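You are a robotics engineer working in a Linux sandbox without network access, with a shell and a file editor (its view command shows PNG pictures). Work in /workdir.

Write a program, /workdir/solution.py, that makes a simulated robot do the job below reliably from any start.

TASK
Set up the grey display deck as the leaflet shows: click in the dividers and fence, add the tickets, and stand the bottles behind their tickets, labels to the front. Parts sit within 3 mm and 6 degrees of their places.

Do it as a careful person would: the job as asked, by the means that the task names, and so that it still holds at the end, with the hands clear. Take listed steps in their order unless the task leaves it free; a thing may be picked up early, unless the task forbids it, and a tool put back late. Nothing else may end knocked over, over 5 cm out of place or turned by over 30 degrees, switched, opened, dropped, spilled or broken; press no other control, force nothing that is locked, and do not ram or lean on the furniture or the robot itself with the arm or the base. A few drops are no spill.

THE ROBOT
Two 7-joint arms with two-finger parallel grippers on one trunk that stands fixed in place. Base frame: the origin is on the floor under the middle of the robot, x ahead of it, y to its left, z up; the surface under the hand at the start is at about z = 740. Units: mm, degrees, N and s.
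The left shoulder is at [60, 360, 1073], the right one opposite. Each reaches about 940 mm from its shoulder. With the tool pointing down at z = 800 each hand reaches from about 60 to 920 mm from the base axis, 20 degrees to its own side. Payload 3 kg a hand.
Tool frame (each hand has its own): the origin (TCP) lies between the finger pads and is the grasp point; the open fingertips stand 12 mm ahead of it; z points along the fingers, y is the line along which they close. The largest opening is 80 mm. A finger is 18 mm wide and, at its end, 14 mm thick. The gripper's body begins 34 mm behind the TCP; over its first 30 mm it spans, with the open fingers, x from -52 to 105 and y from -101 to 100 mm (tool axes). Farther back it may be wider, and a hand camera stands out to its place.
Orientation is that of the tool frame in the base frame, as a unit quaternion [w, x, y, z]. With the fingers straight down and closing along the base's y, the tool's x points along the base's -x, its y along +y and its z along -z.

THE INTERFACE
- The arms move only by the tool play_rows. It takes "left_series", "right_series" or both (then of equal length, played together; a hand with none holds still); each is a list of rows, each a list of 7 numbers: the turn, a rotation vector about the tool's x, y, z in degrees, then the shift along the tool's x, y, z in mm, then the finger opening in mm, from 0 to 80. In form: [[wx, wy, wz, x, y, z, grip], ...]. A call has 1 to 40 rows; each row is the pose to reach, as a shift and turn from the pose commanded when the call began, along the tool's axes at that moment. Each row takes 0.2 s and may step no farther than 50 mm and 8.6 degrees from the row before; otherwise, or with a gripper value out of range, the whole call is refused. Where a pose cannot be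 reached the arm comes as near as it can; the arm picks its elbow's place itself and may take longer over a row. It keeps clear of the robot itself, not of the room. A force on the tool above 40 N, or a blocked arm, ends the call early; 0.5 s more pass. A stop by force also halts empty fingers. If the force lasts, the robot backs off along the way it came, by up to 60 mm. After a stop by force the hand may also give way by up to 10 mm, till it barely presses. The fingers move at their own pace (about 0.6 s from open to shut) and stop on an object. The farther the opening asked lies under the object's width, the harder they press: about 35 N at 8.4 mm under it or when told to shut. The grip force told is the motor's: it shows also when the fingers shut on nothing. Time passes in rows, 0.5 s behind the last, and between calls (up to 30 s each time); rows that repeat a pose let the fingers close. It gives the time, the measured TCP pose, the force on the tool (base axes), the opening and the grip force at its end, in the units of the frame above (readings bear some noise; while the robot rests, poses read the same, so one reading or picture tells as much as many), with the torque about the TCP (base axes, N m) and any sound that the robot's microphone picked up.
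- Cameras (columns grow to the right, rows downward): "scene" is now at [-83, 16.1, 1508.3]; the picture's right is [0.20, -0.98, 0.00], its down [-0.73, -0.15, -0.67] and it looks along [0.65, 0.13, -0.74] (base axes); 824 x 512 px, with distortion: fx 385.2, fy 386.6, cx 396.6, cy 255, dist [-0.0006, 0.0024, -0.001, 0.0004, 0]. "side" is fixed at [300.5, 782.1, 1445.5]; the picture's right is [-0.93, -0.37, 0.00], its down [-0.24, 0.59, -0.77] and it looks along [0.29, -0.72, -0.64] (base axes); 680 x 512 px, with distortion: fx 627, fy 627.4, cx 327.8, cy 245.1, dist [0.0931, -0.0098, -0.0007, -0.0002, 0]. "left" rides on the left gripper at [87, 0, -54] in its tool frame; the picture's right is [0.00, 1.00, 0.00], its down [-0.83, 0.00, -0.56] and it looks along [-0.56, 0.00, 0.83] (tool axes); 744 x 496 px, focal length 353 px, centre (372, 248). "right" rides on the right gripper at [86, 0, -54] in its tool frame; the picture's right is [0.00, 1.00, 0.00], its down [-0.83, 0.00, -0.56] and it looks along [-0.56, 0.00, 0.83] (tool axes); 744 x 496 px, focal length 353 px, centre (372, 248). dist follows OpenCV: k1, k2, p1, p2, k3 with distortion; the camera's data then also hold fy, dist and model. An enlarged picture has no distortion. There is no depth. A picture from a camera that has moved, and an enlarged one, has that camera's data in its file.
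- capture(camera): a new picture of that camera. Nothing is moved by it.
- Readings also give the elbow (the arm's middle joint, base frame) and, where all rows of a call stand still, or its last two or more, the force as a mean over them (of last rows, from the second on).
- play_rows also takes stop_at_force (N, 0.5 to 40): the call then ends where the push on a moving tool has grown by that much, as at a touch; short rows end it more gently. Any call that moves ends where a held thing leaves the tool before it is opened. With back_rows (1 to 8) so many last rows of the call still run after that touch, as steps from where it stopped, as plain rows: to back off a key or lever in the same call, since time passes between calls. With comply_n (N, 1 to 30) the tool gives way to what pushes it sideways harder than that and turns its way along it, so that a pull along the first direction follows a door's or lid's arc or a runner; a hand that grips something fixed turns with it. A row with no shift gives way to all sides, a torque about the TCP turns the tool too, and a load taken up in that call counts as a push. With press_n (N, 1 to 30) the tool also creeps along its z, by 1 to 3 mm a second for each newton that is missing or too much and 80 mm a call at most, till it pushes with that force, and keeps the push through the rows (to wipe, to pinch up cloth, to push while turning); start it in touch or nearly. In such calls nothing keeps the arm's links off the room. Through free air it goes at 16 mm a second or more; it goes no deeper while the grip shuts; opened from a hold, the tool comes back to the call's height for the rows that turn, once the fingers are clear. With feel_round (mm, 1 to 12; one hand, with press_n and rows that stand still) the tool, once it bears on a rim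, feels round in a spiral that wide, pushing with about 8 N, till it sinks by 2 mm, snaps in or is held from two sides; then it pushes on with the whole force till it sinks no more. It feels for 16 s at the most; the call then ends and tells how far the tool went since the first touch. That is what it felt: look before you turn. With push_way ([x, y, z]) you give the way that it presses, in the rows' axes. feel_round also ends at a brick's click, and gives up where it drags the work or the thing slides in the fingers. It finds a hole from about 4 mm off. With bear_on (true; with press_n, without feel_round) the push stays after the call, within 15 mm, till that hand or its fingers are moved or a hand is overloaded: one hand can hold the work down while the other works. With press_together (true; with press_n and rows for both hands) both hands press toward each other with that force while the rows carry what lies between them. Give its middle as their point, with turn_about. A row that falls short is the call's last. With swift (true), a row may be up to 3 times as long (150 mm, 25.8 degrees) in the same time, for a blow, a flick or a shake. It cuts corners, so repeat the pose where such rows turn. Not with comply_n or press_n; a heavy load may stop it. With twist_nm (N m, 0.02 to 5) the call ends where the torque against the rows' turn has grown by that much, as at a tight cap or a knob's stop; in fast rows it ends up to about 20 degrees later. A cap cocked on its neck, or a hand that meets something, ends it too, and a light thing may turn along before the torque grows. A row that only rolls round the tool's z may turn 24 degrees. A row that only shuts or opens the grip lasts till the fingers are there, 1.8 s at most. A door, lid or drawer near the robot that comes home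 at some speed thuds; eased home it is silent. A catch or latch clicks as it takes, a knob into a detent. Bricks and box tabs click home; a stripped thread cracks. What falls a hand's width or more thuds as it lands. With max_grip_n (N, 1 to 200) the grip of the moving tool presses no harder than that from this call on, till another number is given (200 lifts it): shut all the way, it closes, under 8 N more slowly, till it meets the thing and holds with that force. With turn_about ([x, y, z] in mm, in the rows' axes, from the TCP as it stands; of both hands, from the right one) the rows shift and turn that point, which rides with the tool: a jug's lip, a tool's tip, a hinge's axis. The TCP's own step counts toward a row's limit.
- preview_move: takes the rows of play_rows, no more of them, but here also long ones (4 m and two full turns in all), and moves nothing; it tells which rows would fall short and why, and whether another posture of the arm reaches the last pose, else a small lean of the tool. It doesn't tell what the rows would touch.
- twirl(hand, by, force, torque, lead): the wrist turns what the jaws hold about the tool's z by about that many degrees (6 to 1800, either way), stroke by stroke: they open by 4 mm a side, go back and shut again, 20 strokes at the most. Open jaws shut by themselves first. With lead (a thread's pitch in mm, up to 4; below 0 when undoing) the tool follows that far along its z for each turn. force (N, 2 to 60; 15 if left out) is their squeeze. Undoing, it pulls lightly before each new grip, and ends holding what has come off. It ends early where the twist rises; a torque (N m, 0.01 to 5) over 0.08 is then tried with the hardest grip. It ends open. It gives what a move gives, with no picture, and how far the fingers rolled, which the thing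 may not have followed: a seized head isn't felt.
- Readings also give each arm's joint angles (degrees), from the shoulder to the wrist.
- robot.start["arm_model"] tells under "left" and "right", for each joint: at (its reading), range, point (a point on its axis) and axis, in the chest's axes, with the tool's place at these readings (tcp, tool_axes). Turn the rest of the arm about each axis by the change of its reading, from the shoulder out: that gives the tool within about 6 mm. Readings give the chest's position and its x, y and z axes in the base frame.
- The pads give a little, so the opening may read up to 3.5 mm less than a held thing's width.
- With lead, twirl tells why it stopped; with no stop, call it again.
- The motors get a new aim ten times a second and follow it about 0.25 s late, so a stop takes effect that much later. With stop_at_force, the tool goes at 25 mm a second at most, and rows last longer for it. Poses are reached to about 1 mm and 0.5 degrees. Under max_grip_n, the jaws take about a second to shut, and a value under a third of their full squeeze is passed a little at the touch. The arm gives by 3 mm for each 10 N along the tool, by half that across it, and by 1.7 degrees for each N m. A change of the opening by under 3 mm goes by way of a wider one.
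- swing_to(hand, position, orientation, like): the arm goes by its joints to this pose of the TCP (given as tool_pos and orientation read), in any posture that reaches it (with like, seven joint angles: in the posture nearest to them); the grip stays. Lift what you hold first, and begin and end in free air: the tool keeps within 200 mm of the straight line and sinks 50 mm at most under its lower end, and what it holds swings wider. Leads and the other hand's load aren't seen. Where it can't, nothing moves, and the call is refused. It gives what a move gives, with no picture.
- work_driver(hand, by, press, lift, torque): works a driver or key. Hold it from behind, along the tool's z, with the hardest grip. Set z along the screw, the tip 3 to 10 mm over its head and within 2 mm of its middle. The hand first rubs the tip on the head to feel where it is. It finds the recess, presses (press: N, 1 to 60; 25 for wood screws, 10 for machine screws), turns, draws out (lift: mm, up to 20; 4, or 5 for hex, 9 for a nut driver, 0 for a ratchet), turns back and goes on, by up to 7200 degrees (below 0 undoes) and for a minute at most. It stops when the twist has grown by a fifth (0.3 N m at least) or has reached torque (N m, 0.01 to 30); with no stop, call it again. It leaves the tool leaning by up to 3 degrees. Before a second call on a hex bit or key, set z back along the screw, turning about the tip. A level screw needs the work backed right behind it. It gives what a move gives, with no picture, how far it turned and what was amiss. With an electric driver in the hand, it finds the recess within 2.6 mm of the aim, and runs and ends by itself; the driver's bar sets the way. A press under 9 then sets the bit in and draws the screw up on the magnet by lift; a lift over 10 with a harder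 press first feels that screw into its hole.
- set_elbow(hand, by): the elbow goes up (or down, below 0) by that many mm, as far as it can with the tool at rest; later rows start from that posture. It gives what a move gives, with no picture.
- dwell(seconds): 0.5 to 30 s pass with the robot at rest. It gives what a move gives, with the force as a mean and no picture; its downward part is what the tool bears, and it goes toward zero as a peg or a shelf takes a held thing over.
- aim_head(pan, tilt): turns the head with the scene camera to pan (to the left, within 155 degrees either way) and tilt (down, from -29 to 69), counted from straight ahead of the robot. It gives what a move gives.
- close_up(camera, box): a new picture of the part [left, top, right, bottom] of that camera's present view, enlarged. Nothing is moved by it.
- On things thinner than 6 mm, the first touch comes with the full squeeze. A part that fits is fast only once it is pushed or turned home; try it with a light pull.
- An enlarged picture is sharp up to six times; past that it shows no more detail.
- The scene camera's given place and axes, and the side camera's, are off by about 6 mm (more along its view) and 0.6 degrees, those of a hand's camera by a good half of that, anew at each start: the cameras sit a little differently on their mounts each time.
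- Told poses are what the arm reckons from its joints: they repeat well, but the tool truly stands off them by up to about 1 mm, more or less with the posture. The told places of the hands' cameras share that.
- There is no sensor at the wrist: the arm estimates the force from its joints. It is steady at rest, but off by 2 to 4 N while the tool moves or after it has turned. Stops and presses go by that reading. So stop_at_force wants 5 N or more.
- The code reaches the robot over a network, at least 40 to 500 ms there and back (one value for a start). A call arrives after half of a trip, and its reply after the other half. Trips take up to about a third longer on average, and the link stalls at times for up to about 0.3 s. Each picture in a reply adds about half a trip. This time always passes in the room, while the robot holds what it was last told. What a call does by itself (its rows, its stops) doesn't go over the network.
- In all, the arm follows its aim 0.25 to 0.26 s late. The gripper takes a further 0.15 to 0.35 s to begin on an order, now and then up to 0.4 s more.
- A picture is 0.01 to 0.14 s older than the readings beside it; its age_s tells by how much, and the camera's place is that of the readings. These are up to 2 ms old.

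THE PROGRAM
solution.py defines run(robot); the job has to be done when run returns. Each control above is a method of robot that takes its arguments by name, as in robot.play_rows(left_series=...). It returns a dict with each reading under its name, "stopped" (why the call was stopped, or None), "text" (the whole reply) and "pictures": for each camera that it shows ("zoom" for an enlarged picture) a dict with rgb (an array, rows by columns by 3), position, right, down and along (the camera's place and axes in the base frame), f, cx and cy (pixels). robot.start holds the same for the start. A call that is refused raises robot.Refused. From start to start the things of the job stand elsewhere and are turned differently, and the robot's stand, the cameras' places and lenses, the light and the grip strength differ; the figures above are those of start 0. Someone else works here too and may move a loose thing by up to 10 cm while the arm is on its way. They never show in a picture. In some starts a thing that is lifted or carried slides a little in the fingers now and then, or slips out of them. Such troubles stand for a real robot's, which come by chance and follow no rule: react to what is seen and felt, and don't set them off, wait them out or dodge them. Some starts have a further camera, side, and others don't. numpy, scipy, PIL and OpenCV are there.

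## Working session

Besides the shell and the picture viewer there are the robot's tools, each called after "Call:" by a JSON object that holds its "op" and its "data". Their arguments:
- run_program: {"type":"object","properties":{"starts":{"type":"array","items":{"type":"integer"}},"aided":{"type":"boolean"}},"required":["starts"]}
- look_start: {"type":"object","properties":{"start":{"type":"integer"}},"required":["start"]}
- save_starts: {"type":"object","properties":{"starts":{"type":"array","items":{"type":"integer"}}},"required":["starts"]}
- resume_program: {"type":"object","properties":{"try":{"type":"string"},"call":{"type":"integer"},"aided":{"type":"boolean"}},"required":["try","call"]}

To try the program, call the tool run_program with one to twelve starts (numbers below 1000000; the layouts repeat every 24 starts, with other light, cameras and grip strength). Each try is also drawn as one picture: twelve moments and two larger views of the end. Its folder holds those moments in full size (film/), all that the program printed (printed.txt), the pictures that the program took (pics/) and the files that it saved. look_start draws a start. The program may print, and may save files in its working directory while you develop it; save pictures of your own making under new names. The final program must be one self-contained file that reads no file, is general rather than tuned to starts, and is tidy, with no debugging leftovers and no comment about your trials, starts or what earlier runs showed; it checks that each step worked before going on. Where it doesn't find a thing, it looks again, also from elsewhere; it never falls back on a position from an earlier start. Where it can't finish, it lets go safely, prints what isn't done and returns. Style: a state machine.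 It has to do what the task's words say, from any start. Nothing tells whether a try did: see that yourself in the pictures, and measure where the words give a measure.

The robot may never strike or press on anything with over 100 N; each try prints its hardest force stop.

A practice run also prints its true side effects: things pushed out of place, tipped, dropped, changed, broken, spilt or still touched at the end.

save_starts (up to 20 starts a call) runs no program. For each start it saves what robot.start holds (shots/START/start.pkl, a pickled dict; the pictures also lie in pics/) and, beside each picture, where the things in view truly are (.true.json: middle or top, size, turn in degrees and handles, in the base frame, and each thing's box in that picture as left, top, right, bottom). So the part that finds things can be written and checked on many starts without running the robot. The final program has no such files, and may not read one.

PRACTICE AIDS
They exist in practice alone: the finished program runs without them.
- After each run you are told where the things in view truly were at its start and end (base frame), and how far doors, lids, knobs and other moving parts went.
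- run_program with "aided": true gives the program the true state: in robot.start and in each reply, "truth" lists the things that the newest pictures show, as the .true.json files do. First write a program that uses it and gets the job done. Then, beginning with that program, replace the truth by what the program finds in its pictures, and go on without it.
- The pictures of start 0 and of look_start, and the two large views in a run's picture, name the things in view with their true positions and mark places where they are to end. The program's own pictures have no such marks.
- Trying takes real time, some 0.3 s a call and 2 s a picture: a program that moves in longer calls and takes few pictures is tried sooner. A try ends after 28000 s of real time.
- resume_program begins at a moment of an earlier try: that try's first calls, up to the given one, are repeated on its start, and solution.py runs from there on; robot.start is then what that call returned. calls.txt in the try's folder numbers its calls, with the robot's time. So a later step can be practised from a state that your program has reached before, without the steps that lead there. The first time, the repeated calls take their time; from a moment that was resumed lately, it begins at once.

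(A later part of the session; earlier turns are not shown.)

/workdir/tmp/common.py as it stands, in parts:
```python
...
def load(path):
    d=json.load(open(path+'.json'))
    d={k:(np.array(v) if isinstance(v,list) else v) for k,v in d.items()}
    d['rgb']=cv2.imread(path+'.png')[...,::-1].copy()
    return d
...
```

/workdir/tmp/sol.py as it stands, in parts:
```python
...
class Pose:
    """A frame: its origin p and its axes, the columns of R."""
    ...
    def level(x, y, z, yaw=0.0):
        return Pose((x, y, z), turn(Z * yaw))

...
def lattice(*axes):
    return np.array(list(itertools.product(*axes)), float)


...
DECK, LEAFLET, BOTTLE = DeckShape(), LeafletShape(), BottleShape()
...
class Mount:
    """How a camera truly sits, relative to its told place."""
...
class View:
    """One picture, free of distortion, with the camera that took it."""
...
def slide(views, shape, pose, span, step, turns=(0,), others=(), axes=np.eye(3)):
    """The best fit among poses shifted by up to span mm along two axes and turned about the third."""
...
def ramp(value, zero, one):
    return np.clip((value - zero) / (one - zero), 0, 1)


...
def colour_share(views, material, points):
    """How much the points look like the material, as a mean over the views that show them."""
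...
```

View /workdir/runs/025_start68/film.png

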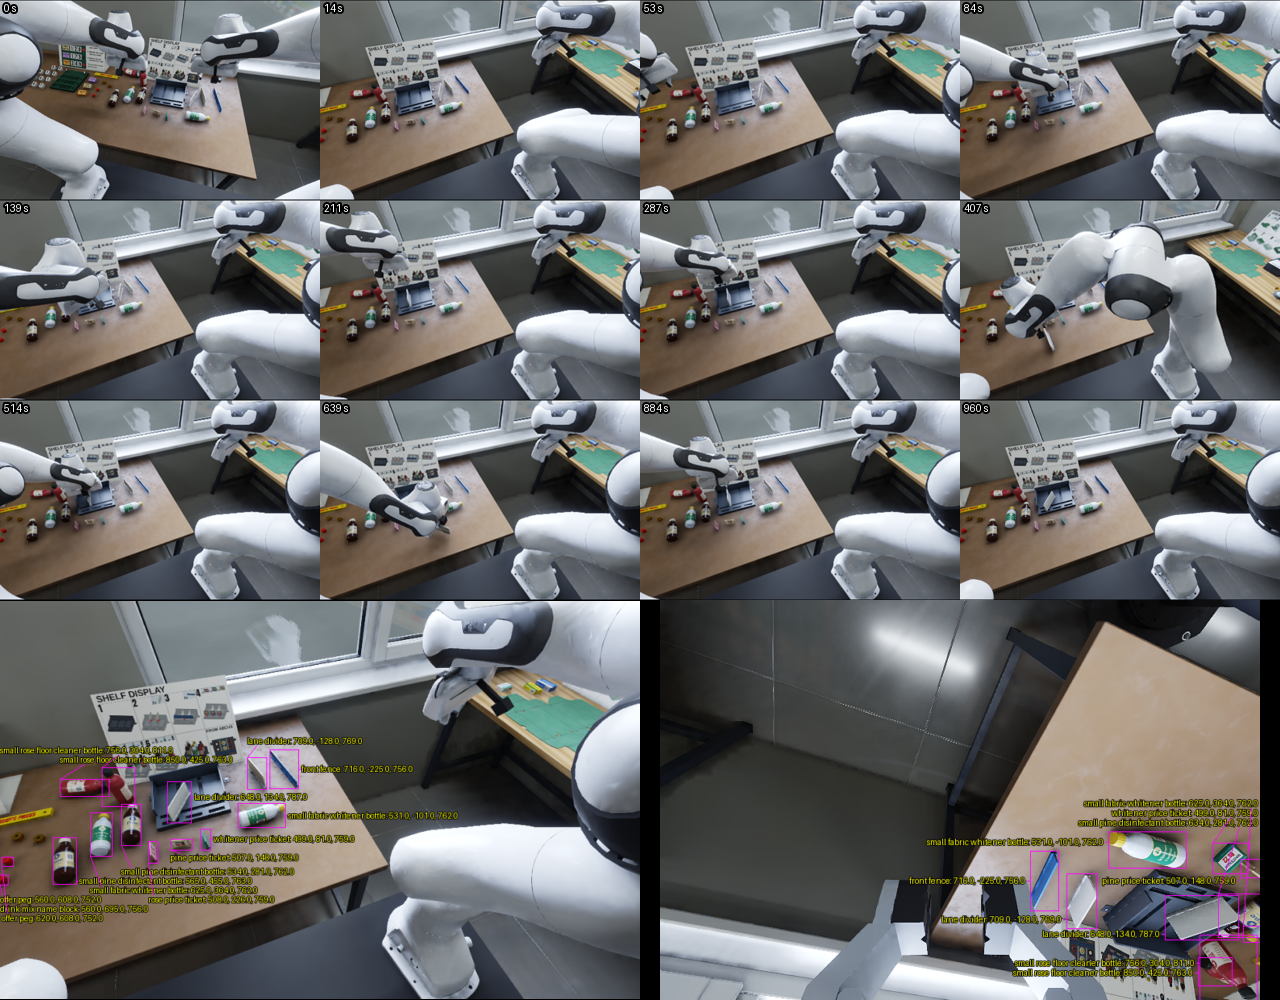

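```bash
cd /workdir && ls runs/025_start68/pics | head -30 | tr '\n' ' '; head -12 runs/025_start68/calls.txt | cut -c1-120; grep -h " deck \[\|anchor\| floor" runs/02[345]*/log.txt | cut -c1-110 | awk '{$1="";$2="";printf "%s%s", $0, (NR%3?" |":"\n")}' | sed 's/\([0-9]\.[0-9][0-9]\)[0-9]*/\1/g' | cut -c1-200; cat tmp/mont.py tmp/common.py
```

```text
000_left.json 000_left.png 000_right.json 000_right.png 000_scene.json 000_scene.png 000_side.json 000_side.png 004_scene.json 004_scene.png 006_scene.json 006_scene.png 008_scene.json 008_scene.png 009_zoom.json 009_zoom.png 010_zoom.json 010_zoom.png 014_right.json 014_right.png 016_right.json 016_right.png 019_right.json 019_right.png 022_right.json 022_right.png 026_right.json 026_right.png 029_right.json 029_right.png 1 3.3 s play_rows
2 7.6 s play_rows
3 8.0 s capture
4 10.6 s aim_head
5 11.0 s capture
6 13.9 s aim_head
7 14.3 s capture
8 15.8 s close_up
9 16.4 s close_up
10 21.2 s swing_to
11 22.2 s play_rows
12 22.6 s capture
  floor 758.1 762.45 0.70 [-4.6 1.5 8.5] |  deck [638.1 99.7 758.1 0. 0. 0. ] [ 0.4 0.5 -0. ] |  anchor 0.98
  floor 758.80 758.96 -1.19 [-2.9 1.6 8.2] |  deck [637.7 149.9 758.8 0. 0. 0. ] [-0.8 -0.5 -0. ] |  anchor 0.99
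  floor 758.2 759.25 0.69 [-2.6 0.6 7.7] |  deck [638.5 99.9 758.2 0. 0. 0. ] [ 0.2 0.2 -0. ] |  anchor 0.98
  floor 759.0 766.27 0.00 [-2.6 1.1 8.6] |  deck [588.4 50.5 759. 0. 0. 0. ] [ 0.1 -0.2 -0. ] |  anchor 0.97
  floor 758.6 760.64 -1.60 [-2.1 0.5 6.3] |  deck [638.1 -50.4 758.6 0. 0. -0. ] [-0.5 -0.8 0. ] |  anchor 0.99
  floor 758.2 757.30 0.50 [-2.9 2.6 9.4] |  deck [687.6 50.9 758.2 0. 0. 0. ] [-0.4 -0.4 -0. ] |  anchor 0.98
  floor 757.6 757.51 0.10 [-4. 1. 8.3] |  deck [637.1 99.7 757.6 0. 0. -0. ] [ 0.5 -1. -0. ] |  anchor 0.99
  floor 757.5 759.07 0.30 [-3.5 2.5 8.3] |  deck [637.9 99.4 757.5 0. 0. 0. ] [-0.3 -0.3 -0. ] |  anchor 0.96
  floor 757.90 761.05 -0.78 [-3.3 2.7 6.7] |  deck [638.1 50.7 757.9 0. 0. 0. ] [-0.6 1.3 -0. ] |  anchor 0.98
  floor 758.6 758.92 2.59 [-3.9 2. 11. ] |  deck [588.9 99.3 758.6 0. 0. -0.1] [ 0.4 0.1 -0. ] |  anchor 1.0
  floor 758.1 758.68 1.70 [-3.7 3.4 9.2] |  deck [587.5 0.5 758.1 0. 0. -0. ] [-0.2 -0. -0. ] |  anchor 0.99
  floor 757.80 755.74 0.5 [-4. 0.4 8. ] |  deck [637.8 0.4 757.8 0. 0. -0. ] [ 0.3 0.1 -0. ] |  anchor 1.0
  floor 758.1 757.27 0.70 [-2.5 2.3 8.8] |  deck [587.6 49.9 758.1 0. 0. 0.1] [-1.3 0.5 0. ] |  anchor 0.77
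  floor 758.1 753.93 1.29 [-1.5 2.8 8.6] |  deck [588. 50.7 758.1 0. 0. -0. ] [ 0.8 0.6 -0. ] |  anchor 0.99
  floor 757.5 755.92 -2.60 [-0.4 0.7 5.5] |  deck [588. 100.5 757.5 0. 0. 0. ] [-0.7 0.2 -0. ] |  anchor 0.99
  floor 758.1 758.61 3.99 [-5.3 3. 11.2] |  deck [587.6 49.5 758.1 0. 0. 0. ] [ 0.1 -0.2 -0. ] |  anchor 0.96
  floor 758.0 755.77 -0.09 [-4.1 1.6 6.6] |  deck [587.6 149.6 758. 0. 0. 0. ] [ 0.4 -0.5 -0. ] |  anchor 0.99
  floor 757.80 761.85 -0.49 [-4.3 -1.1 7.5] |  deck [561.1 98.3 757.8 0. 0. 0. ] [ 5.7 -2.3 -0. ] |  anchor 0.53
import sys,cv2,numpy as np
out,cols,scale=sys.argv[1],int(sys.argv[2]),float(sys.argv[3])
ims=[]
for f in sys.argv[4:]:
    im=cv2.imread(f); im=cv2.resize(im,(int(744*scale),int(496*scale)),interpolation=cv2.INTER_AREA)
    cv2.putText(im,f.split('/')[-1][:-4],(4,14),0,0.5,(0,255,255),1); ims.append(im)
while len(ims)%cols: ims.append(np.zeros_like(ims[0]))
cv2.imwrite(out,np.vstack([np.hstack(ims[i:i+cols]) for i in range(0,len(ims),cols)]))
import json,cv2,numpy as np
np.set_printoptions(suppress=True,linewidth=160)
def load(path):
    d=json.load(open(path+'.json'))
    d={k:(np.array(v) if isinstance(v,list) else v) for k,v in d.items()}
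    d['rgb']=cv2.imread(path+'.png')[...,::-1].copy()
    return d
def ray(p,u,v):
    d=p['along']+p['right']*(u-p['cx'])/p['f']+p['down']*(v-p['cy'])/p['f']
    return d/np.linalg.norm(d)
def onz(p,u,v,z):
    d=ray(p,u,v); return p['position']+d*(z-p['position'][2])/d[2]
def draw(view,items,name=None,scale=1):
    im=np.clip(view.rgb,0,255).astype(np.uint8)[...,::-1].copy()
    if scale!=1: im=cv2.resize(im,None,fx=scale,fy=scale,interpolation=cv2.INTER_CUBIC)
    for shape,pose in items:
        P,n=view.outline(shape,pose)
        for u,v in (view.project(pose.place(P))+0.5)*scale-0.5: cv2.circle(im,(int(round(u*4)),int(round(v*4))),4,(0,255,255),-1,cv2.LINE_AA,2)
    if name: cv2.putText(im,name,(4,16),0,0.55,(0,255,0),2)
    return im
def sheet(ims,cols,out,w=744):
    ims=[cv2.resize(i,(w,w*2//3),interpolation=cv2.INTER_AREA) for i in ims]
    while len(ims)%cols: ims.append(np.zeros_like(ims[0]))
    cv2.imwrite(out,np.vstack([np.hstack(ims[i:i+cols]) for i in range(0,len(ims),cols)]))
def truth_pose(t):
    from sol import Pose,turn,Z,X,Y,DIVIDER,FENCE,TICKET,BOTTLE
    n=t['name']; c=np.array(t['centre'],float)
    kind='pine' if 'pine' in n else 'rose' if 'rose' in n else 'whitener' if 'whitener' in n else ''
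    if 'divider' in n: return 'divider',DIVIDER,Pose.level(c[0],c[1],c[2]-29,t['yaw']-90)
    if 'fence' in n: return 'fence',FENCE,Pose.level(c[0],c[1],c[2]-16,t['yaw'])
    if 'ticket' in n: return kind+' ticket',TICKET,Pose.level(c[0],c[1],c[2]-19,t['yaw'])
    if 'bottle' in n and 'small' in n:
        R=turn(Z*(t['yaw']-90)) if t['tilt']<40 else turn(Z*(t['yaw']+90))@turn(Y*90)@turn(Z*180)
        return kind+' bottle',BOTTLE,Pose(c-R[:,2]*71,R)
    return None,None,None
```

```bash
cd /workdir && python3 tmp/mont.py tmp/m.png 3 0.6 runs/025_start68/pics/{004_scene,008_scene,009_zoom,010_zoom,016_right,019_right}.png; cat > tmp/t_deck.py <<'EOF'
from common import *
from sol import *
import glob,sys
def dbg(view,table=740):
    cell, floor = 8.0, table + DECK.HEIGHT
    xs, ys = np.arange(250, 1100, cell), np.arange(-600, 600, cell)
    grid = lattice(xs, ys, [floor]).reshape(len(xs), len(ys), 3)
    slate = cv2.blur(colour_share([view], "slate", grid), (26, 26))
    wood = cv2.blur(colour_share([view], "table", grid), (60, 60))
    merit = slate * ramp(wood, 0.1, 0.3)
    for _ in range(3):
        centre = grid.reshape(-1, 3)[merit.argmax()]; m=merit.max()
        merit[np.linalg.norm(grid - centre, axis=2) < 150] = 0
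        r=max((slide([view], DECK, Pose.level(*centre, yaw) @ Pose((-0.65 * DECK.DEPTH, 0, 0)), 44, 4) for yaw in range(-36, 37, 4)),key=lambda r:r[1])
        print('   ',centre,'%.2f'%m,r[0].six().round(1),'%.2f'%r[1])
for n in ('004','006','008'):
    v=View(load(f'/workdir/runs/025_start68/pics/{n}_scene'),Mount()); print(n); dbg(v)
    print('  true', slide([v],DECK,Pose((588,100,758)),16,2))
EOF
cd tmp; python3 t_deck.py
```

```text
004
    [618. 176. 758.] 0.44 [541.6 196.9 758.    0.    0.   -8. ] 0.21
    [746. 256. 758.] 0.27 [585.6 223.1 758.    0.    0.    8. ] 0.19
    [570.  32. 758.] 0.22 [454.9 -76.4 758.    0.    0.   32. ] 0.13
  true (<sol.Pose object at 0x7fe3b3c7da30>, np.float64(0.6879779831699342))
006
    [626. 184. 758.] 0.45 [555.8 197.6 758.    0.    0.  -20. ] 0.23
    [562.  48. 758.] 0.26 [423.7 -43.4 758.    0.    0.   36. ] 0.11
    [754. 264. 758.] 0.25 [600.7 240.5 758.    0.    0.   -4. ] 0.18
  true (<sol.Pose object at 0x7fe3b3c7e3f0>, np.float64(0.6638419644637241))
008
    [602. 120. 758.] 0.53 [524.4  96.  758.    0.    0.    0. ] 0.29
    [690. 248. 758.] 0.37 [565.2 190.5 758.    0.    0.   16. ] 0.20
    [570. -32. 758.] 0.15 [446.9 -88.4 758.    0.    0.   32. ] 0.14
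  true (<sol.Pose object at 0x7fe3b3c7eb10>, np.float64(0.7076732405532165))
```

View /workdir/tmp/m.png

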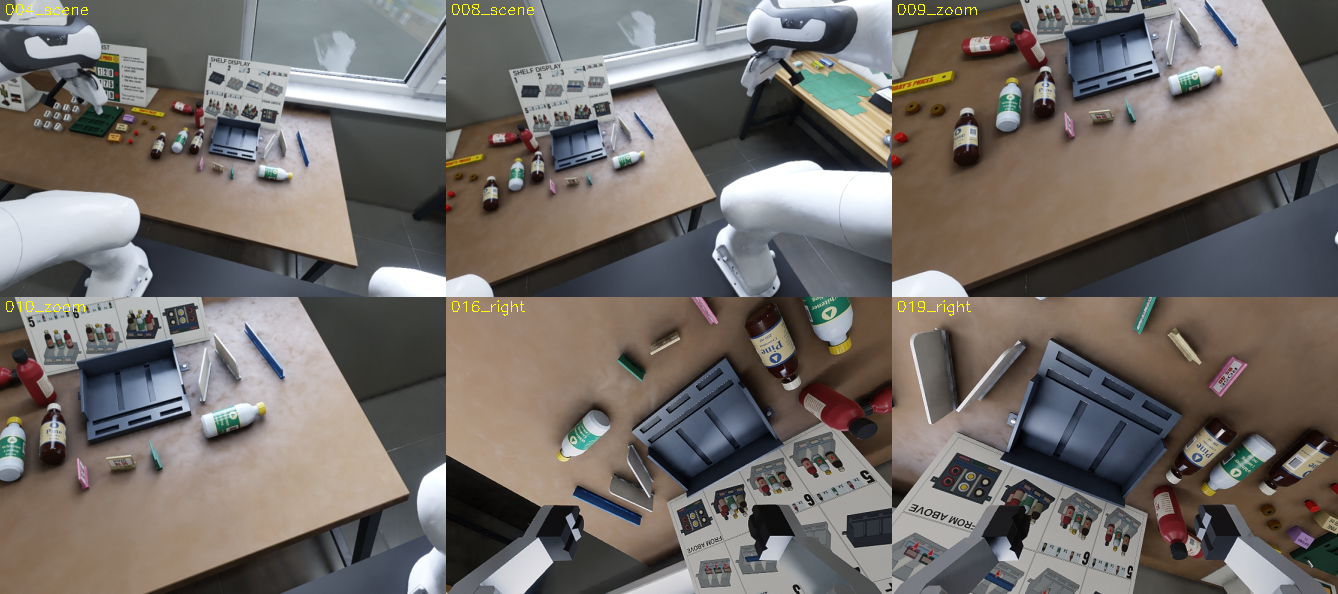

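Call:
{"op": "save_starts", "data": {"starts": [100,101,102,103,104,105,106,107,108,109,110,111,112,113,114,115,116,117,118,119]}}

```text
shots/100: start.pkl, pics/000_scene.true.json, pics/000_right.true.json, pics/000_left.true.json, pics/000_side.true.json
shots/101: start.pkl, pics/000_scene.true.json, pics/000_right.true.json, pics/000_left.true.json, pics/000_side.true.json
shots/102: start.pkl, pics/000_scene.true.json, pics/000_right.true.json, pics/000_left.true.json, pics/000_side.true.json
shots/103: start.pkl, pics/000_scene.true.json, pics/000_right.true.json, pics/000_left.true.json, pics/000_side.true.json
shots/104: start.pkl, pics/000_scene.true.json, pics/000_right.true.json, pics/000_left.true.json, pics/000_side.true.json
shots/105: start.pkl, pics/000_scene.true.json, pics/000_right.true.json, pics/000_left.true.json, pics/000_side.true.json
shots/106: start.pkl, pics/000_scene.true.json, pics/000_right.true.json, pics/000_left.true.json, pics/000_side.true.json
shots/107: start.pkl, pics/000_scene.true.json, pics/000_right.true.json, pics/000_left.true.json, pics/000_side.true.json
shots/108: start.pkl, pics/000_scene.true.json, pics/000_right.true.json, pics/000_left.true.json, pics/000_side.true.json
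shots/109: start.pkl, pics/000_scene.true.json, pics/000_right.true.json, pics/000_left.true.json, pics/000_side.true.json
shots/110: start.pkl, pics/000_scene.true.json, pics/000_right.true.json, pics/000_left.true.json, pics/000_side.true.json
shots/111: start.pkl, pics/000_scene.true.json, pics/000_right.true.json, pics/000_left.true.json, pics/000_side.true.json
shots/112: start.pkl, pics/000_scene.true.json, pics/000_right.true.json, pics/000_left.true.json, pics/000_side.true.json
shots/113: start.pkl, pics/000_scene.true.json, pics/000_right.true.json, pics/000_left.true.json, pics/000_side.true.json
shots/114: start.pkl, pics/000_scene.true.json, pics/000_right.true.json, pics/000_left.true.json, pics/000_side.true.json
shots/115: start.pkl, pics/000_scene.true.json, pics/000_right.true.json, pics/000_left.true.json, pics/000_side.true.json
shots/116: start.pkl, pics/000_scene.true.json, pics/000_right.true.json, pics/000_left.true.json, pics/000_side.true.json
shots/117: start.pkl, pics/000_scene.true.json, pics/000_right.true.json, pics/000_left.true.json, pics/000_side.true.json
shots/118: start.pkl, pics/000_scene.true.json, pics/000_right.true.json, pics/000_left.true.json, pics/000_side.true.json
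shots/119: start.pkl, pics/000_scene.true.json, pics/000_right.true.json, pics/000_left.true.json, pics/000_side.true.json
```

Call:
{"op": "save_starts", "data": {"starts": [120,121,122,123,124,125,126,127,128,129,130,131,132,133,134,135,136,137,138,139]}}

```text
shots/120: start.pkl, pics/000_scene.true.json, pics/000_right.true.json, pics/000_left.true.json, pics/000_side.true.json
shots/121: start.pkl, pics/000_scene.true.json, pics/000_right.true.json, pics/000_left.true.json, pics/000_side.true.json
shots/122: start.pkl, pics/000_scene.true.json, pics/000_right.true.json, pics/000_left.true.json, pics/000_side.true.json
shots/123: start.pkl, pics/000_scene.true.json, pics/000_right.true.json, pics/000_left.true.json, pics/000_side.true.json
shots/124: start.pkl, pics/000_scene.true.json, pics/000_right.true.json, pics/000_left.true.json, pics/000_side.true.json
shots/125: start.pkl, pics/000_scene.true.json, pics/000_right.true.json, pics/000_left.true.json, pics/000_side.true.json
shots/126: start.pkl, pics/000_scene.true.json, pics/000_right.true.json, pics/000_left.true.json, pics/000_side.true.json
shots/127: start.pkl, pics/000_scene.true.json, pics/000_right.true.json, pics/000_left.true.json, pics/000_side.true.json
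shots/128: start.pkl, pics/000_scene.true.json, pics/000_right.true.json, pics/000_left.true.json, pics/000_side.true.json
shots/129: start.pkl, pics/000_scene.true.json, pics/000_right.true.json, pics/000_left.true.json, pics/000_side.true.json
shots/130: start.pkl, pics/000_scene.true.json, pics/000_right.true.json, pics/000_left.true.json, pics/000_side.true.json
shots/131: start.pkl, pics/000_scene.true.json, pics/000_right.true.json, pics/000_left.true.json, pics/000_side.true.json
shots/132: start.pkl, pics/000_scene.true.json, pics/000_right.true.json, pics/000_left.true.json, pics/000_side.true.json
shots/133: start.pkl, pics/000_scene.true.json, pics/000_right.true.json, pics/000_left.true.json, pics/000_side.true.json
shots/134: start.pkl, pics/000_scene.true.json, pics/000_right.true.json, pics/000_left.true.json, pics/000_side.true.json
shots/135: start.pkl, pics/000_scene.true.json, pics/000_right.true.json, pics/000_left.true.json, pics/000_side.true.json
shots/136: start.pkl, pics/000_scene.true.json, pics/000_right.true.json, pics/000_left.true.json, pics/000_side.true.json
shots/137: start.pkl, pics/000_scene.true.json, pics/000_right.true.json, pics/000_left.true.json, pics/000_side.true.json
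shots/138: start.pkl, pics/000_scene.true.json, pics/000_right.true.json, pics/000_left.true.json, pics/000_side.true.json
shots/139: start.pkl, pics/000_scene.true.json, pics/000_right.true.json, pics/000_left.true.json, pics/000_side.true.json
```

Call:
{"op": "save_starts", "data": {"starts": [140,141,142,143,144,145,146,147,148,149,150,151,152,153,154,155,156,157,158,159]}}

```text
shots/140: start.pkl, pics/000_scene.true.json, pics/000_right.true.json, pics/000_left.true.json, pics/000_side.true.json
shots/141: start.pkl, pics/000_scene.true.json, pics/000_right.true.json, pics/000_left.true.json, pics/000_side.true.json
shots/142: start.pkl, pics/000_scene.true.json, pics/000_right.true.json, pics/000_left.true.json, pics/000_side.true.json
shots/143: start.pkl, pics/000_scene.true.json, pics/000_right.true.json, pics/000_left.true.json, pics/000_side.true.json
shots/144: start.pkl, pics/000_scene.true.json, pics/000_right.true.json, pics/000_left.true.json, pics/000_side.true.json
shots/145: start.pkl, pics/000_scene.true.json, pics/000_right.true.json, pics/000_left.true.json, pics/000_side.true.json
shots/146: start.pkl, pics/000_scene.true.json, pics/000_right.true.json, pics/000_left.true.json, pics/000_side.true.json
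shots/147: start.pkl, pics/000_scene.true.json, pics/000_right.true.json, pics/000_left.true.json, pics/000_side.true.json
shots/148: start.pkl, pics/000_scene.true.json, pics/000_right.true.json, pics/000_left.true.json, pics/000_side.true.json
shots/149: start.pkl, pics/000_scene.true.json, pics/000_right.true.json, pics/000_left.true.json, pics/000_side.true.json
shots/150: start.pkl, pics/000_scene.true.json, pics/000_right.true.json, pics/000_left.true.json, pics/000_side.true.json
shots/151: start.pkl, pics/000_scene.true.json, pics/000_right.true.json, pics/000_left.true.json, pics/000_side.true.json
shots/152: start.pkl, pics/000_scene.true.json, pics/000_right.true.json, pics/000_left.true.json, pics/000_side.true.json
shots/153: start.pkl, pics/000_scene.true.json, pics/000_right.true.json, pics/000_left.true.json, pics/000_side.true.json
shots/154: start.pkl, pics/000_scene.true.json, pics/000_right.true.json, pics/000_left.true.json, pics/000_side.true.json
shots/155: start.pkl, pics/000_scene.true.json, pics/000_right.true.json, pics/000_left.true.json, pics/000_side.true.json
shots/156: start.pkl, pics/000_scene.true.json, pics/000_right.true.json, pics/000_left.true.json, pics/000_side.true.json
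shots/157: start.pkl, pics/000_scene.true.json, pics/000_right.true.json, pics/000_left.true.json, pics/000_side.true.json
shots/158: start.pkl, pics/000_scene.true.json, pics/000_right.true.json, pics/000_left.true.json, pics/000_side.true.json
shots/159: start.pkl, pics/000_scene.true.json, pics/000_right.true.json, pics/000_left.true.json, pics/000_side.true.json
```

```bash
cd /workdir && wc -l src/*.py && cat build.sh && cat src/f_find.py
```

```text
   108 src/a_geometry.py
   235 src/b_shapes.py
   208 src/c_vision.py
    48 src/cc_colours.py
    74 src/d_kinematics.py
   110 src/dd_world.py
   266 src/e_arm.py
    93 src/f_find.py
   165 src/g_search.py
   152 src/gg_hunt.py
    90 src/h_facing.py
   408 src/i_plan.py
   677 src/j_job.py
  2634 total
#!/bin/bash
# build.sh         : src/*.py + dev harness (trace.txt, log.txt, states/) -> solution.py, tmp/sol.py
# build.sh FILE    : ... + FILE after the harness
# build.sh final   : src/*.py with note(...) lines stripped -> solution.py
cd /workdir
if [ "$1" = final ]; then cat $(LC_ALL=C ls src/*.py) | grep -v '^ *note(' > solution.py
else cat $(LC_ALL=C ls src/*.py) tmp/dev.py $1 > solution.py; (cat $(LC_ALL=C ls src/*.py) tmp/dev.py; echo 'def note(*a): print(*a) if VERBOSE else None'; echo 'VERBOSE = []') > tmp/sol.py; fi
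# ----------------------------------------------------------------------------
# Finding the deck and the leaflet
# ----------------------------------------------------------------------------

def find_deck(view, table):
    """Where the deck stands, to a centimetre or so, or None."""
    cell, floor = 8.0, table + DECK.HEIGHT
    xs, ys = np.arange(250, 1100, cell), np.arange(-600, 600, cell)
    grid = lattice(xs, ys, [floor]).reshape(len(xs), len(ys), 3)
    slate = cv2.blur(colour_share([view], "slate", grid), (26, 26))
    wood = cv2.blur(colour_share([view], "table", grid), (60, 60))
    merit, best = slate * ramp(wood, 0.1, 0.3), (0.25, None)
    for _ in range(3):
        centre = grid.reshape(-1, 3)[merit.argmax()]
        merit[np.linalg.norm(grid - centre, axis=2) < 150] = 0
        for yaw in range(-36, 37, 4):
            guess = Pose.level(*centre, yaw) @ Pose((-0.65 * DECK.DEPTH, 0, 0))
            pose, score = slide([view], DECK, guess, 44, 4)
            if score > best[0]:
                best = (score, pose)
    return best[1]


def deck_in(view, deck, others=()):
    """The deck's pose as one view shows it, and the quality of that fit."""
    guesses = [slide([view], DECK, deck.shifted(depth * view.pose.R[:, 2]), 22, 2.5, (-3, -1.5, 0, 1.5, 3), others)[0]
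               for depth in (-9, 0, 9)]
    return max((refine([view], DECK, guess, (8, 8, 8, 0.6, 0.6, 0.6), others) for guess in guesses),
               key=lambda fit: fit[1])


def calibrate(views, deck, floor=None):
    """Fit the deck's pose and one hand camera's mounting error to its views; floor is a height found by touch."""
    fits = [(view, *deck_in(view, deck)) for view in views]
    fits = sorted((fit for fit in fits if fit[2] > 0.5), key=lambda fit: -fit[2])
    if len(fits) < 3:
        return None
    matches = [Match(view, DECK, seen, 1.0) for view, seen, _ in fits]
    for match, (_, seen, share) in zip(matches, fits):
        match.reweigh(seen, 0.4)
        match.weights *= (share / fits[0][2]) ** 4

    def residuals(x):
        pose, error, wobbles = Pose.level(*x[:4]), Pose.of(x[4:10]), x[10:].reshape(-1, 6)
        misses = [match.misses(pose, match.view.told @ error @ Pose.of(wobble)) * match.weights / 0.6
                  for match, wobble in zip(matches, wobbles)]
        return np.concatenate([*misses, x[4:10] / (3, 3, 6, 0.3, 0.3, 0.3),
                               (wobbles / (0.4, 0.4, 0.4, 0.05, 0.05, 0.05)).ravel(),
                               [0 if floor is None else (x[2] - floor) / 0.1]])
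    x = solve(residuals, np.r_[fits[0][1].p, fits[0][1].yaw, np.zeros(6 + 6 * len(fits))])
    for reach in (3.0, 2.0, 1.4):
        deck, views[0].mount.error = Pose.level(*x[:4]), Pose.of(x[4:10])
        matches = [Match(view, DECK, deck, reach) for view, _, _ in fits]
        for match, wobble in zip(matches, x[10:].reshape(-1, 6)):
            match.reweigh(deck, reach / 3, match.view.pose @ Pose.of(wobble))
        x = solve(residuals, x, rounds=1)
    views[0].mount.error = Pose.of(x[4:10])
    return Pose.level(*x[:4])


def find_leaflet(views, deck):
    """The leaflet that stands somewhere behind the deck, or None."""
    guess = deck @ Pose((DECK.DEPTH + 110, 0, -DECK.HEIGHT))
    others = [(DECK, deck)]
    pose = slide(views, LEAFLET, guess, 120, 6, range(-15, 16, 3), others)[0]
    pose = slide(views, LEAFLET, pose, 8, 2, range(-2, 3), others)[0]
    pose, share = refine(views, LEAFLET, pose, (5, 5, 1, 0, 0.5, 2), others)
    return pose if share > 0.25 else None


def plan_points(leaflet):
    """On the leaflet's view from above: for each lane from the left, the middles of its two bottles."""
    points = lattice([0], (-126.4, -150.8, -175.2), (61.2, 80.4)).reshape(3, 2, 3)
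    return (leaflet @ LEAFLET.SHEET).place(points)


def read_lanes(view, leaflet):
    """The products of the lanes from left to right, by their colours on the leaflet, or None."""
    axes = (leaflet @ LEAFLET.SHEET).R
    ring = np.array([turn(X * angle) @ Y for angle in range(0, 360, 45)]) @ axes.T
    shifts = lattice([0], np.arange(-9, 9.1, 1.5), np.arange(-9, 9.1, 1.5)) @ axes.T
    centres = plan_points(leaflet)[:, None, :, None] + shifts[:, None, None]
    fit = {}
    for product, kind in BOTTLE_KINDS.items():
        (body, _), _, (cap, _) = kind.paints
        fit[product] = (colour_share([view], body, centres + 6.3 * ring)
                        + colour_share([view], cap, centres + 2.0 * ring)).mean((2, 3))
    orders = sorted((sum(fit[product][lane] for lane, product in enumerate(order)).max(), order)
                    for order in itertools.permutations(BOTTLE_KINDS))
    note("lanes", orders[-1], orders[-2])
    return orders[-1][1] if orders[-1][0] - orders[-2][0] > 0.5 else None
```

```bash
cd /workdir && cat tmp/t_deck.py && cat tmp/common.py && ls shots | wc -l && ls runs | tail -20
```

```text
from common import *
from sol import *
import glob,sys
def dbg(view,table=740):
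    cell, floor = 8.0, table + DECK.HEIGHT
    xs, ys = np.arange(250, 1100, cell), np.arange(-600, 600, cell)
    grid = lattice(xs, ys, [floor]).reshape(len(xs), len(ys), 3)
    slate = cv2.blur(colour_share([view], "slate", grid), (26, 26))
    wood = cv2.blur(colour_share([view], "table", grid), (60, 60))
    merit = slate * ramp(wood, 0.1, 0.3)
    for _ in range(3):
        centre = grid.reshape(-1, 3)[merit.argmax()]; m=merit.max()
        merit[np.linalg.norm(grid - centre, axis=2) < 150] = 0
        r=max((slide([view], DECK, Pose.level(*centre, yaw) @ Pose((-0.65 * DECK.DEPTH, 0, 0)), 44, 4) for yaw in range(-36, 37, 4)),key=lambda r:r[1])
        print('   ',centre,'%.2f'%m,r[0].six().round(1),'%.2f'%r[1])
for n in ('004','006','008'):
    v=View(load(f'/workdir/runs/025_start68/pics/{n}_scene'),Mount()); print(n); dbg(v)
    print('  true', slide([v],DECK,Pose((588,100,758)),16,2))
import json,cv2,numpy as np
np.set_printoptions(suppress=True,linewidth=160)
def load(path):
    d=json.load(open(path+'.json'))
    d={k:(np.array(v) if isinstance(v,list) else v) for k,v in d.items()}
    d['rgb']=cv2.imread(path+'.png')[...,::-1].copy()
    return d
def ray(p,u,v):
    d=p['along']+p['right']*(u-p['cx'])/p['f']+p['down']*(v-p['cy'])/p['f']
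    return d/np.linalg.norm(d)
def onz(p,u,v,z):
    d=ray(p,u,v); return p['position']+d*(z-p['position'][2])/d[2]
def draw(view,items,name=None,scale=1):
    im=np.clip(view.rgb,0,255).astype(np.uint8)[...,::-1].copy()
    if scale!=1: im=cv2.resize(im,None,fx=scale,fy=scale,interpolation=cv2.INTER_CUBIC)
    for shape,pose in items:
        P,n=view.outline(shape,pose)
        for u,v in (view.project(pose.place(P))+0.5)*scale-0.5: cv2.circle(im,(int(round(u*4)),int(round(v*4))),4,(0,255,255),-1,cv2.LINE_AA,2)
    if name: cv2.putText(im,name,(4,16),0,0.55,(0,255,0),2)
    return im
def sheet(ims,cols,out,w=744):
    ims=[cv2.resize(i,(w,w*2//3),interpolation=cv2.INTER_AREA) for i in ims]
    while len(ims)%cols: ims.append(np.zeros_like(ims[0]))
    cv2.imwrite(out,np.vstack([np.hstack(ims[i:i+cols]) for i in range(0,len(ims),cols)]))
def truth_pose(t):
    from sol import Pose,turn,Z,X,Y,DIVIDER,FENCE,TICKET,BOTTLE
    n=t['name']; c=np.array(t['centre'],float)
    kind='pine' if 'pine' in n else 'rose' if 'rose' in n else 'whitener' if 'whitener' in n else ''
    if 'divider' in n: return 'divider',DIVIDER,Pose.level(c[0],c[1],c[2]-29,t['yaw']-90)
    if 'fence' in n: return 'fence',FENCE,Pose.level(c[0],c[1],c[2]-16,t['yaw'])
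    if 'ticket' in n: return kind+' ticket',TICKET,Pose.level(c[0],c[1],c[2]-19,t['yaw'])
    if 'bottle' in n and 'small' in n:
        R=turn(Z*(t['yaw']-90)) if t['tilt']<40 else turn(Z*(t['yaw']+90))@turn(Y*90)@turn(Z*180)
        return kind+' bottle',BOTTLE,Pose(c-R[:,2]*71,R)
    return None,None,None
88
022_start28
022_start30
023_start50
023_start51
023_start53
023_start57
023_start58
023_start62
024_start54
024_start55
024_start56
024_start59
024_start60
024_start61
025_start63
025_start64
025_start65
025_start66
025_start67
025_start68
```

```bash
cd /workdir && cat src/c_vision.py src/cc_colours.py
```

```text
# ----------------------------------------------------------------------------
# Pictures, and fitting shapes to their edges
# ----------------------------------------------------------------------------

@dataclass
class Mount:
    """How a camera truly sits, relative to its told place."""
    error: Pose = field(default_factory=Pose)


def unpacked(values):
    """Shares from 0 to 1 are stored as bytes."""
    return values * np.float32(1 / 255) if values.dtype == np.uint8 else values


def sample(image, uv):
    """Bilinear samples of an image at pixel positions of any shape; zero outside it."""
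    flat = np.nan_to_num(uv.reshape(-1, 2)).astype(np.float32)
    count = len(flat)
    flat = np.pad(flat, ((0, -count % 1024 + 1024), (0, 0))).reshape(-1, 1024, 2)
    values = cv2.remap(image, flat, None, cv2.INTER_LINEAR)
    return unpacked(values.reshape((-1,) + image.shape[2:])[:count].reshape(uv.shape[:-1] + image.shape[2:]))


def edge_ways(image, faint):
    """At each pixel the doubled direction across an edge, nearly a unit vector where the edge is clear."""
    gx, gy = (cv2.Scharr(image, -1, *order, scale=1 / 32) for order in ((1, 0), (0, 1)))
    xx, yy, xy = (cv2.transform(product, np.full((1, 3), 1 / 3)) for product in (gx * gx, gy * gy, gx * gy))
    return np.dstack([xx - yy, 2 * xy]) / (xx + yy + faint ** 2)[..., None]


class View:
    """One picture, free of distortion, with the camera that took it."""

    def __init__(self, picture, mount, blockers=()):
        axes = np.column_stack([picture["right"], picture["down"], picture["along"]])
        self.told = Pose(picture["position"], Rotation.from_matrix(axes).as_matrix())
        self.mount, self.blockers = mount, list(blockers)
        self.f = float(picture["f"])
        self.centre = np.array([picture["cx"], picture["cy"]]) - 0.5
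        rgb = np.ascontiguousarray(picture["rgb"])
        if "dist" in picture:
            (cx, cy), f = self.centre, self.f
            rgb = cv2.undistort(rgb, np.array([[f, 0, cx], [0, picture["fy"], cy], [0, 0, 1]]),
                                np.array(picture["dist"], float), None,
                                np.array([[f, 0, cx], [0, f, cy], [0, 0, 1]]))
        self.rgb, self.size = rgb, np.array(rgb.shape[1::-1])
        self.tone = cv2.GaussianBlur(np.log(rgb + np.float32(25)), (0, 0), 0.8)
        self.fields = {}

    @property
    def pose(self):
        return self.told @ self.mount.error

    def uncovered(self, bodies):
        """One where the picture shows neither the camera's own fingers nor one of the bodies."""
        area = np.full(self.rgb.shape[:2], 255, np.uint8)
        for shape, pose in [*self.blockers, *bodies]:
            for hull in shape.hulls:
                points = pose.place(hull)
                points = points[self.pose.local(points)[:, 2] > 10]
                if len(points) > 2:
                    uv = np.clip(self.project(points), -1e4, 1e4).astype(np.int32)
                    cv2.fillConvexPoly(area, cv2.convexHull(uv), 0)
        return area

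    @cached_property
    def open_area(self):
        return self.uncovered([])

    @cached_property
    def colours(self):
        return materials(self.rgb)

    def project(self, points, pose=None):
        q = (pose or self.pose).local(points)
        return self.f * q[..., :2] / np.maximum(q[..., 2:], 1.0) + self.centre

    def holds(self, uv, margin=3):
        return ((uv > margin) & (uv < self.size - 1 - margin)).all(-1)

    def scale(self, points):
        """Pixels per mm at these points."""
        return self.f / np.maximum(self.pose.local(points)[..., 2], 1.0)

    def hidden(self, points, bodies):
        """Which points lie behind one of the bodies, each a (shape, pose)."""
        hidden = np.zeros(len(points), bool)
        for shape, pose in bodies:
            start, eye = pose.local(points), pose.local(self.pose.p)
            way = unit(eye - start) + 1e-9
            low, high = shape.bounds
            a, b = (low - start) / way, (high - start) / way
            near = np.maximum(np.minimum(a, b).max(1), 0.5)
            far = np.minimum(np.maximum(a, b).min(1), np.linalg.norm(eye - start, axis=1))
            crossing = np.flatnonzero((far > near) & ~hidden)
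            if len(crossing):
                steps = near[crossing, None] + (far - near)[crossing, None] * np.linspace(0, 1, 50) ** 1.5
                path = start[crossing, None] + steps[..., None] * way[crossing, None]
                hidden[crossing] = (shape.distance(path) < -0.15).any(1)
        return hidden

    def edge_field(self, blur):
        """The picture's edges, smeared over blur pixels."""
        blur = 0.7 * 1.4 ** round(np.log(max(blur / 0.7, 1)) / np.log(1.4))
        if blur not in self.fields:
            smooth = cv2.GaussianBlur(self.tone, (0, 0), min(0.5 * blur, 1.2))
            self.fields = dict(list(self.fields.items())[-1:])
            self.fields[blur] = cv2.GaussianBlur(edge_ways(smooth, 0.025), (0, 0), blur)
        return self.fields[blur]

    def outline(self, shape, pose, others=()):
        """The shape's edge points (in its own frame) that this view shows, and their normals in it."""
        points, ways = shape.edges(pose.local(self.pose.p))
        world = pose.place(points)
        uv = self.project(world)
        along = self.project(pose.place(points + ways)) - uv
        keep = self.holds(uv) & (np.linalg.norm(along, axis=1) > 0.15 * self.scale(world))
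        keep[keep] = ~self.hidden(world[keep], [(shape, pose), *self.blockers, *others])
        return points[keep], unit(along[keep]) @ np.array([[0, 1], [-1, 0]])

    def edge_score(self, world, normals, blur):
        """How well edges with these normals show at these points (last axis but one)."""
        doubled = np.column_stack([normals[:, 0] ** 2 - normals[:, 1] ** 2, 2 * normals.prod(1)])
        return (sample(self.edge_field(blur), self.project(world)) * doubled).sum(-1)


class Match:
    """A shape's edge points paired with the nearest clear edges, within reach mm, of one view."""

    def __init__(self, view, shape, pose, reach, others=()):
        points, normals = view.outline(shape, pose, others)
        self.view, self.expected = view, points
        world = pose.place(points)
        uv, scale = view.project(world), view.scale(world)
        span = np.maximum(reach * scale, 1.5)[:, None]
        limit = np.ceil(span.max(initial=1.5)) + 1.5
        steps = np.arange(-limit, limit + 0.1, 0.5)
        line = uv[:, None] + steps[:, None] * normals[:, None]
        sideways = (normals @ np.array([[0, -1], [1, 0]]))[:, None]
        profile = sum(sample(view.tone, line + k * sideways) for k in (-3, -1.5, 0, 1.5, 3)) / 5
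        slope = np.sqrt(((profile[:, 2:] - profile[:, :-2]) ** 2).mean(2))
        left, centre, right, steps = slope[:, :-2], slope[:, 1:-1], slope[:, 2:], steps[2:-2]
        peak = (centre >= left) & (centre > right) & (centre > 0.012) & (np.abs(steps) <= span)
        merit = peak * np.sqrt(centre) * np.exp(-(steps / span) ** 2)
        best = (np.arange(len(points)), merit.argmax(1))
        bend = np.minimum(left[best] - 2 * centre[best] + right[best], -1e-9)
        offset = steps[best[1]] + 0.25 * (left[best] - right[best]) / bend
        found = (merit[best] > 0) & view.holds(uv + offset[:, None] * normals)
        self.points, self.normals, self.scale = points[found], normals[found], scale[found]
        self.target = (uv + offset[:, None] * normals)[found]
        self.strength = np.minimum(centre[best][found] / 0.04, 1.0)
        self.weights = self.strength

    def misses(self, pose, camera=None):
        """Distances in mm between the edge points at this pose and their edges."""
        uv = self.view.project(pose.place(self.points), camera)
        return ((uv - self.target) * self.normals).sum(1) / self.scale

    def reweigh(self, pose, spread, camera=None):
        self.weights = self.strength / (1 + (self.misses(pose, camera) / spread) ** 2)

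    def agreeing(self, pose):
        return np.abs(self.misses(pose)) < np.maximum(0.5, 0.9 / self.scale)


def refine(views, shape, pose, freedom, others=(), reaches=(3.0, 2.0, 1.2, 0.8)):
    """Fit a pose to the edges. freedom: how far it may be off along and about its own axes.
    Gives the pose and the share of its visible edge points that lie on edges."""
    freedom = np.array(freedom, float)
    free = np.eye(6)[freedom > 0] * freedom
    start, x = pose, np.zeros(len(free))
    for reach in reaches:
        matches = [Match(view, shape, pose, reach, others) for view in views]
        for _ in range(3):
            for m in matches:
                m.reweigh(pose, reach / 3)

            def residuals(x):
                moved = start @ Pose.of(x @ free)
                return np.concatenate([m.misses(moved) * m.weights / 0.6 for m in matches] + [x])
            x = solve(residuals, x, rounds=1)
            pose = start @ Pose.of(x @ free)
    return pose, sum(m.agreeing(pose).sum() for m in matches) / max(sum(len(m.expected) for m in matches), 30)


def slide(views, shape, pose, span, step, turns=(0,), others=(), axes=np.eye(3)):
    """The best fit among poses shifted by up to span mm along two axes and turned about the third."""
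    offsets = np.arange(-span, span + 0.01, step)
    shifts = lattice(offsets, offsets) @ axes[:2]
    best = (-np.inf, pose)
    for angle in turns:
        turned = Pose(pose.p, turn(axes[2] * angle) @ pose.R)
        turned = turned.shifted(middle(shape, pose) - middle(shape, turned))
        total, count = np.zeros(len(shifts)), 0
        for view in views:
            points, normals = view.outline(shape, turned, others)
            skip = 1 + len(points) // 200
            world = turned.place(points[::skip]) + shifts[:, None]
            blur = min(0.5 * step * view.scale(middle(shape, pose)), 6)
            total += view.edge_score(world, normals[::skip], blur).sum(1)
            count += world.shape[1]
        total -= 0.01 * count * (shifts ** 2).sum(1) / span ** 2
        if total.max() / max(count, 20) > best[0]:
            best = (total.max() / max(count, 20), turned.shifted(shifts[total.argmax()]))
    return best[1], best[0]


# ----------------------------------------------------------------------------
# Colours
# ----------------------------------------------------------------------------

def ramp(value, zero, one):
    return np.clip((value - zero) / (one - zero), 0, 1)


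def materials(rgb):
    """How much each pixel looks like each material of the kit."""
    log = np.log(cv2.GaussianBlur(rgb.astype(np.float32), (0, 0), 0.9) + 8)
    a, b, light = log[..., 0] - log[..., 1], log[..., 2] - log[..., 1], log.max(2)
    hue, strength = np.degrees(np.arctan2(b, a)), np.hypot(a, b)
    wood = (np.abs(hue + 55) < 30) & (strength > 0.1) & (strength < 0.55) & (light > 4.2)
    wood_hue, wood_light = (np.median(hue[wood]), np.median(light[wood])) if wood.sum() > 500 else (-55, 5.0)
    light = light - wood_light

    def near(centre, width):
        return ramp(np.abs(180 - np.abs(hue - centre)), 170 - width, 180 - width)
    shares = {
        "table": near(wood_hue, 14) * ramp(strength, 0.03, 0.07) * ramp(light, -1.3, -1.0),
        "slate": near(135, 30) * ramp(strength, 0.06, 0.14) * ramp(strength, 0.7, 0.5),
        "blue": near(130, 25) * ramp(strength, 0.1, 0.3),
        "green": near(-160, 30) * ramp(strength, 0.1, 0.22),
        "pink": near(15, 25) * ramp(strength, 0.1, 0.2) * ramp(strength, 0.95, 0.75) * ramp(light, -1.0, -0.7),
        "red": near(0, 12) * ramp(strength, 0.45, 0.75),
        "brown": near(-15, 25) * ramp(light, -0.45, -0.75),
        "khaki": ramp(wood_hue - hue, 6, 14) * near(wood_hue - 25, 18) * ramp(strength, 0.08, 0.16)
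        * ramp(strength, 0.9, 0.7),
        "cream": near(-70, 20) * ramp(strength, 0.05, 0.12) * ramp(light, -0.3, 0.0),
        "yellow": near(-83, 12) * ramp(strength, 0.35, 0.6),
        "white": ramp(strength, 0.17, 0.09) * ramp(light, -0.7, -0.4),
        "black": ramp(light, -0.5, -0.9) * ramp(strength, 0.35, 0.2),
    }
    return {name: (255 * share).astype(np.uint8) for name, share in shares.items()}


def colour_share(views, material, points):
    """How much the points look like the material, as a mean over the views that show them."""
    total, count = np.zeros(points.shape[:-1]), np.zeros(points.shape[:-1])
    for view in views:
        uv = view.project(points)
        shown = sample(view.open_area, uv)
        total += shown * sample(view.colours[material], uv)
        count += shown
    return total / np.maximum(count, 0.7)
```

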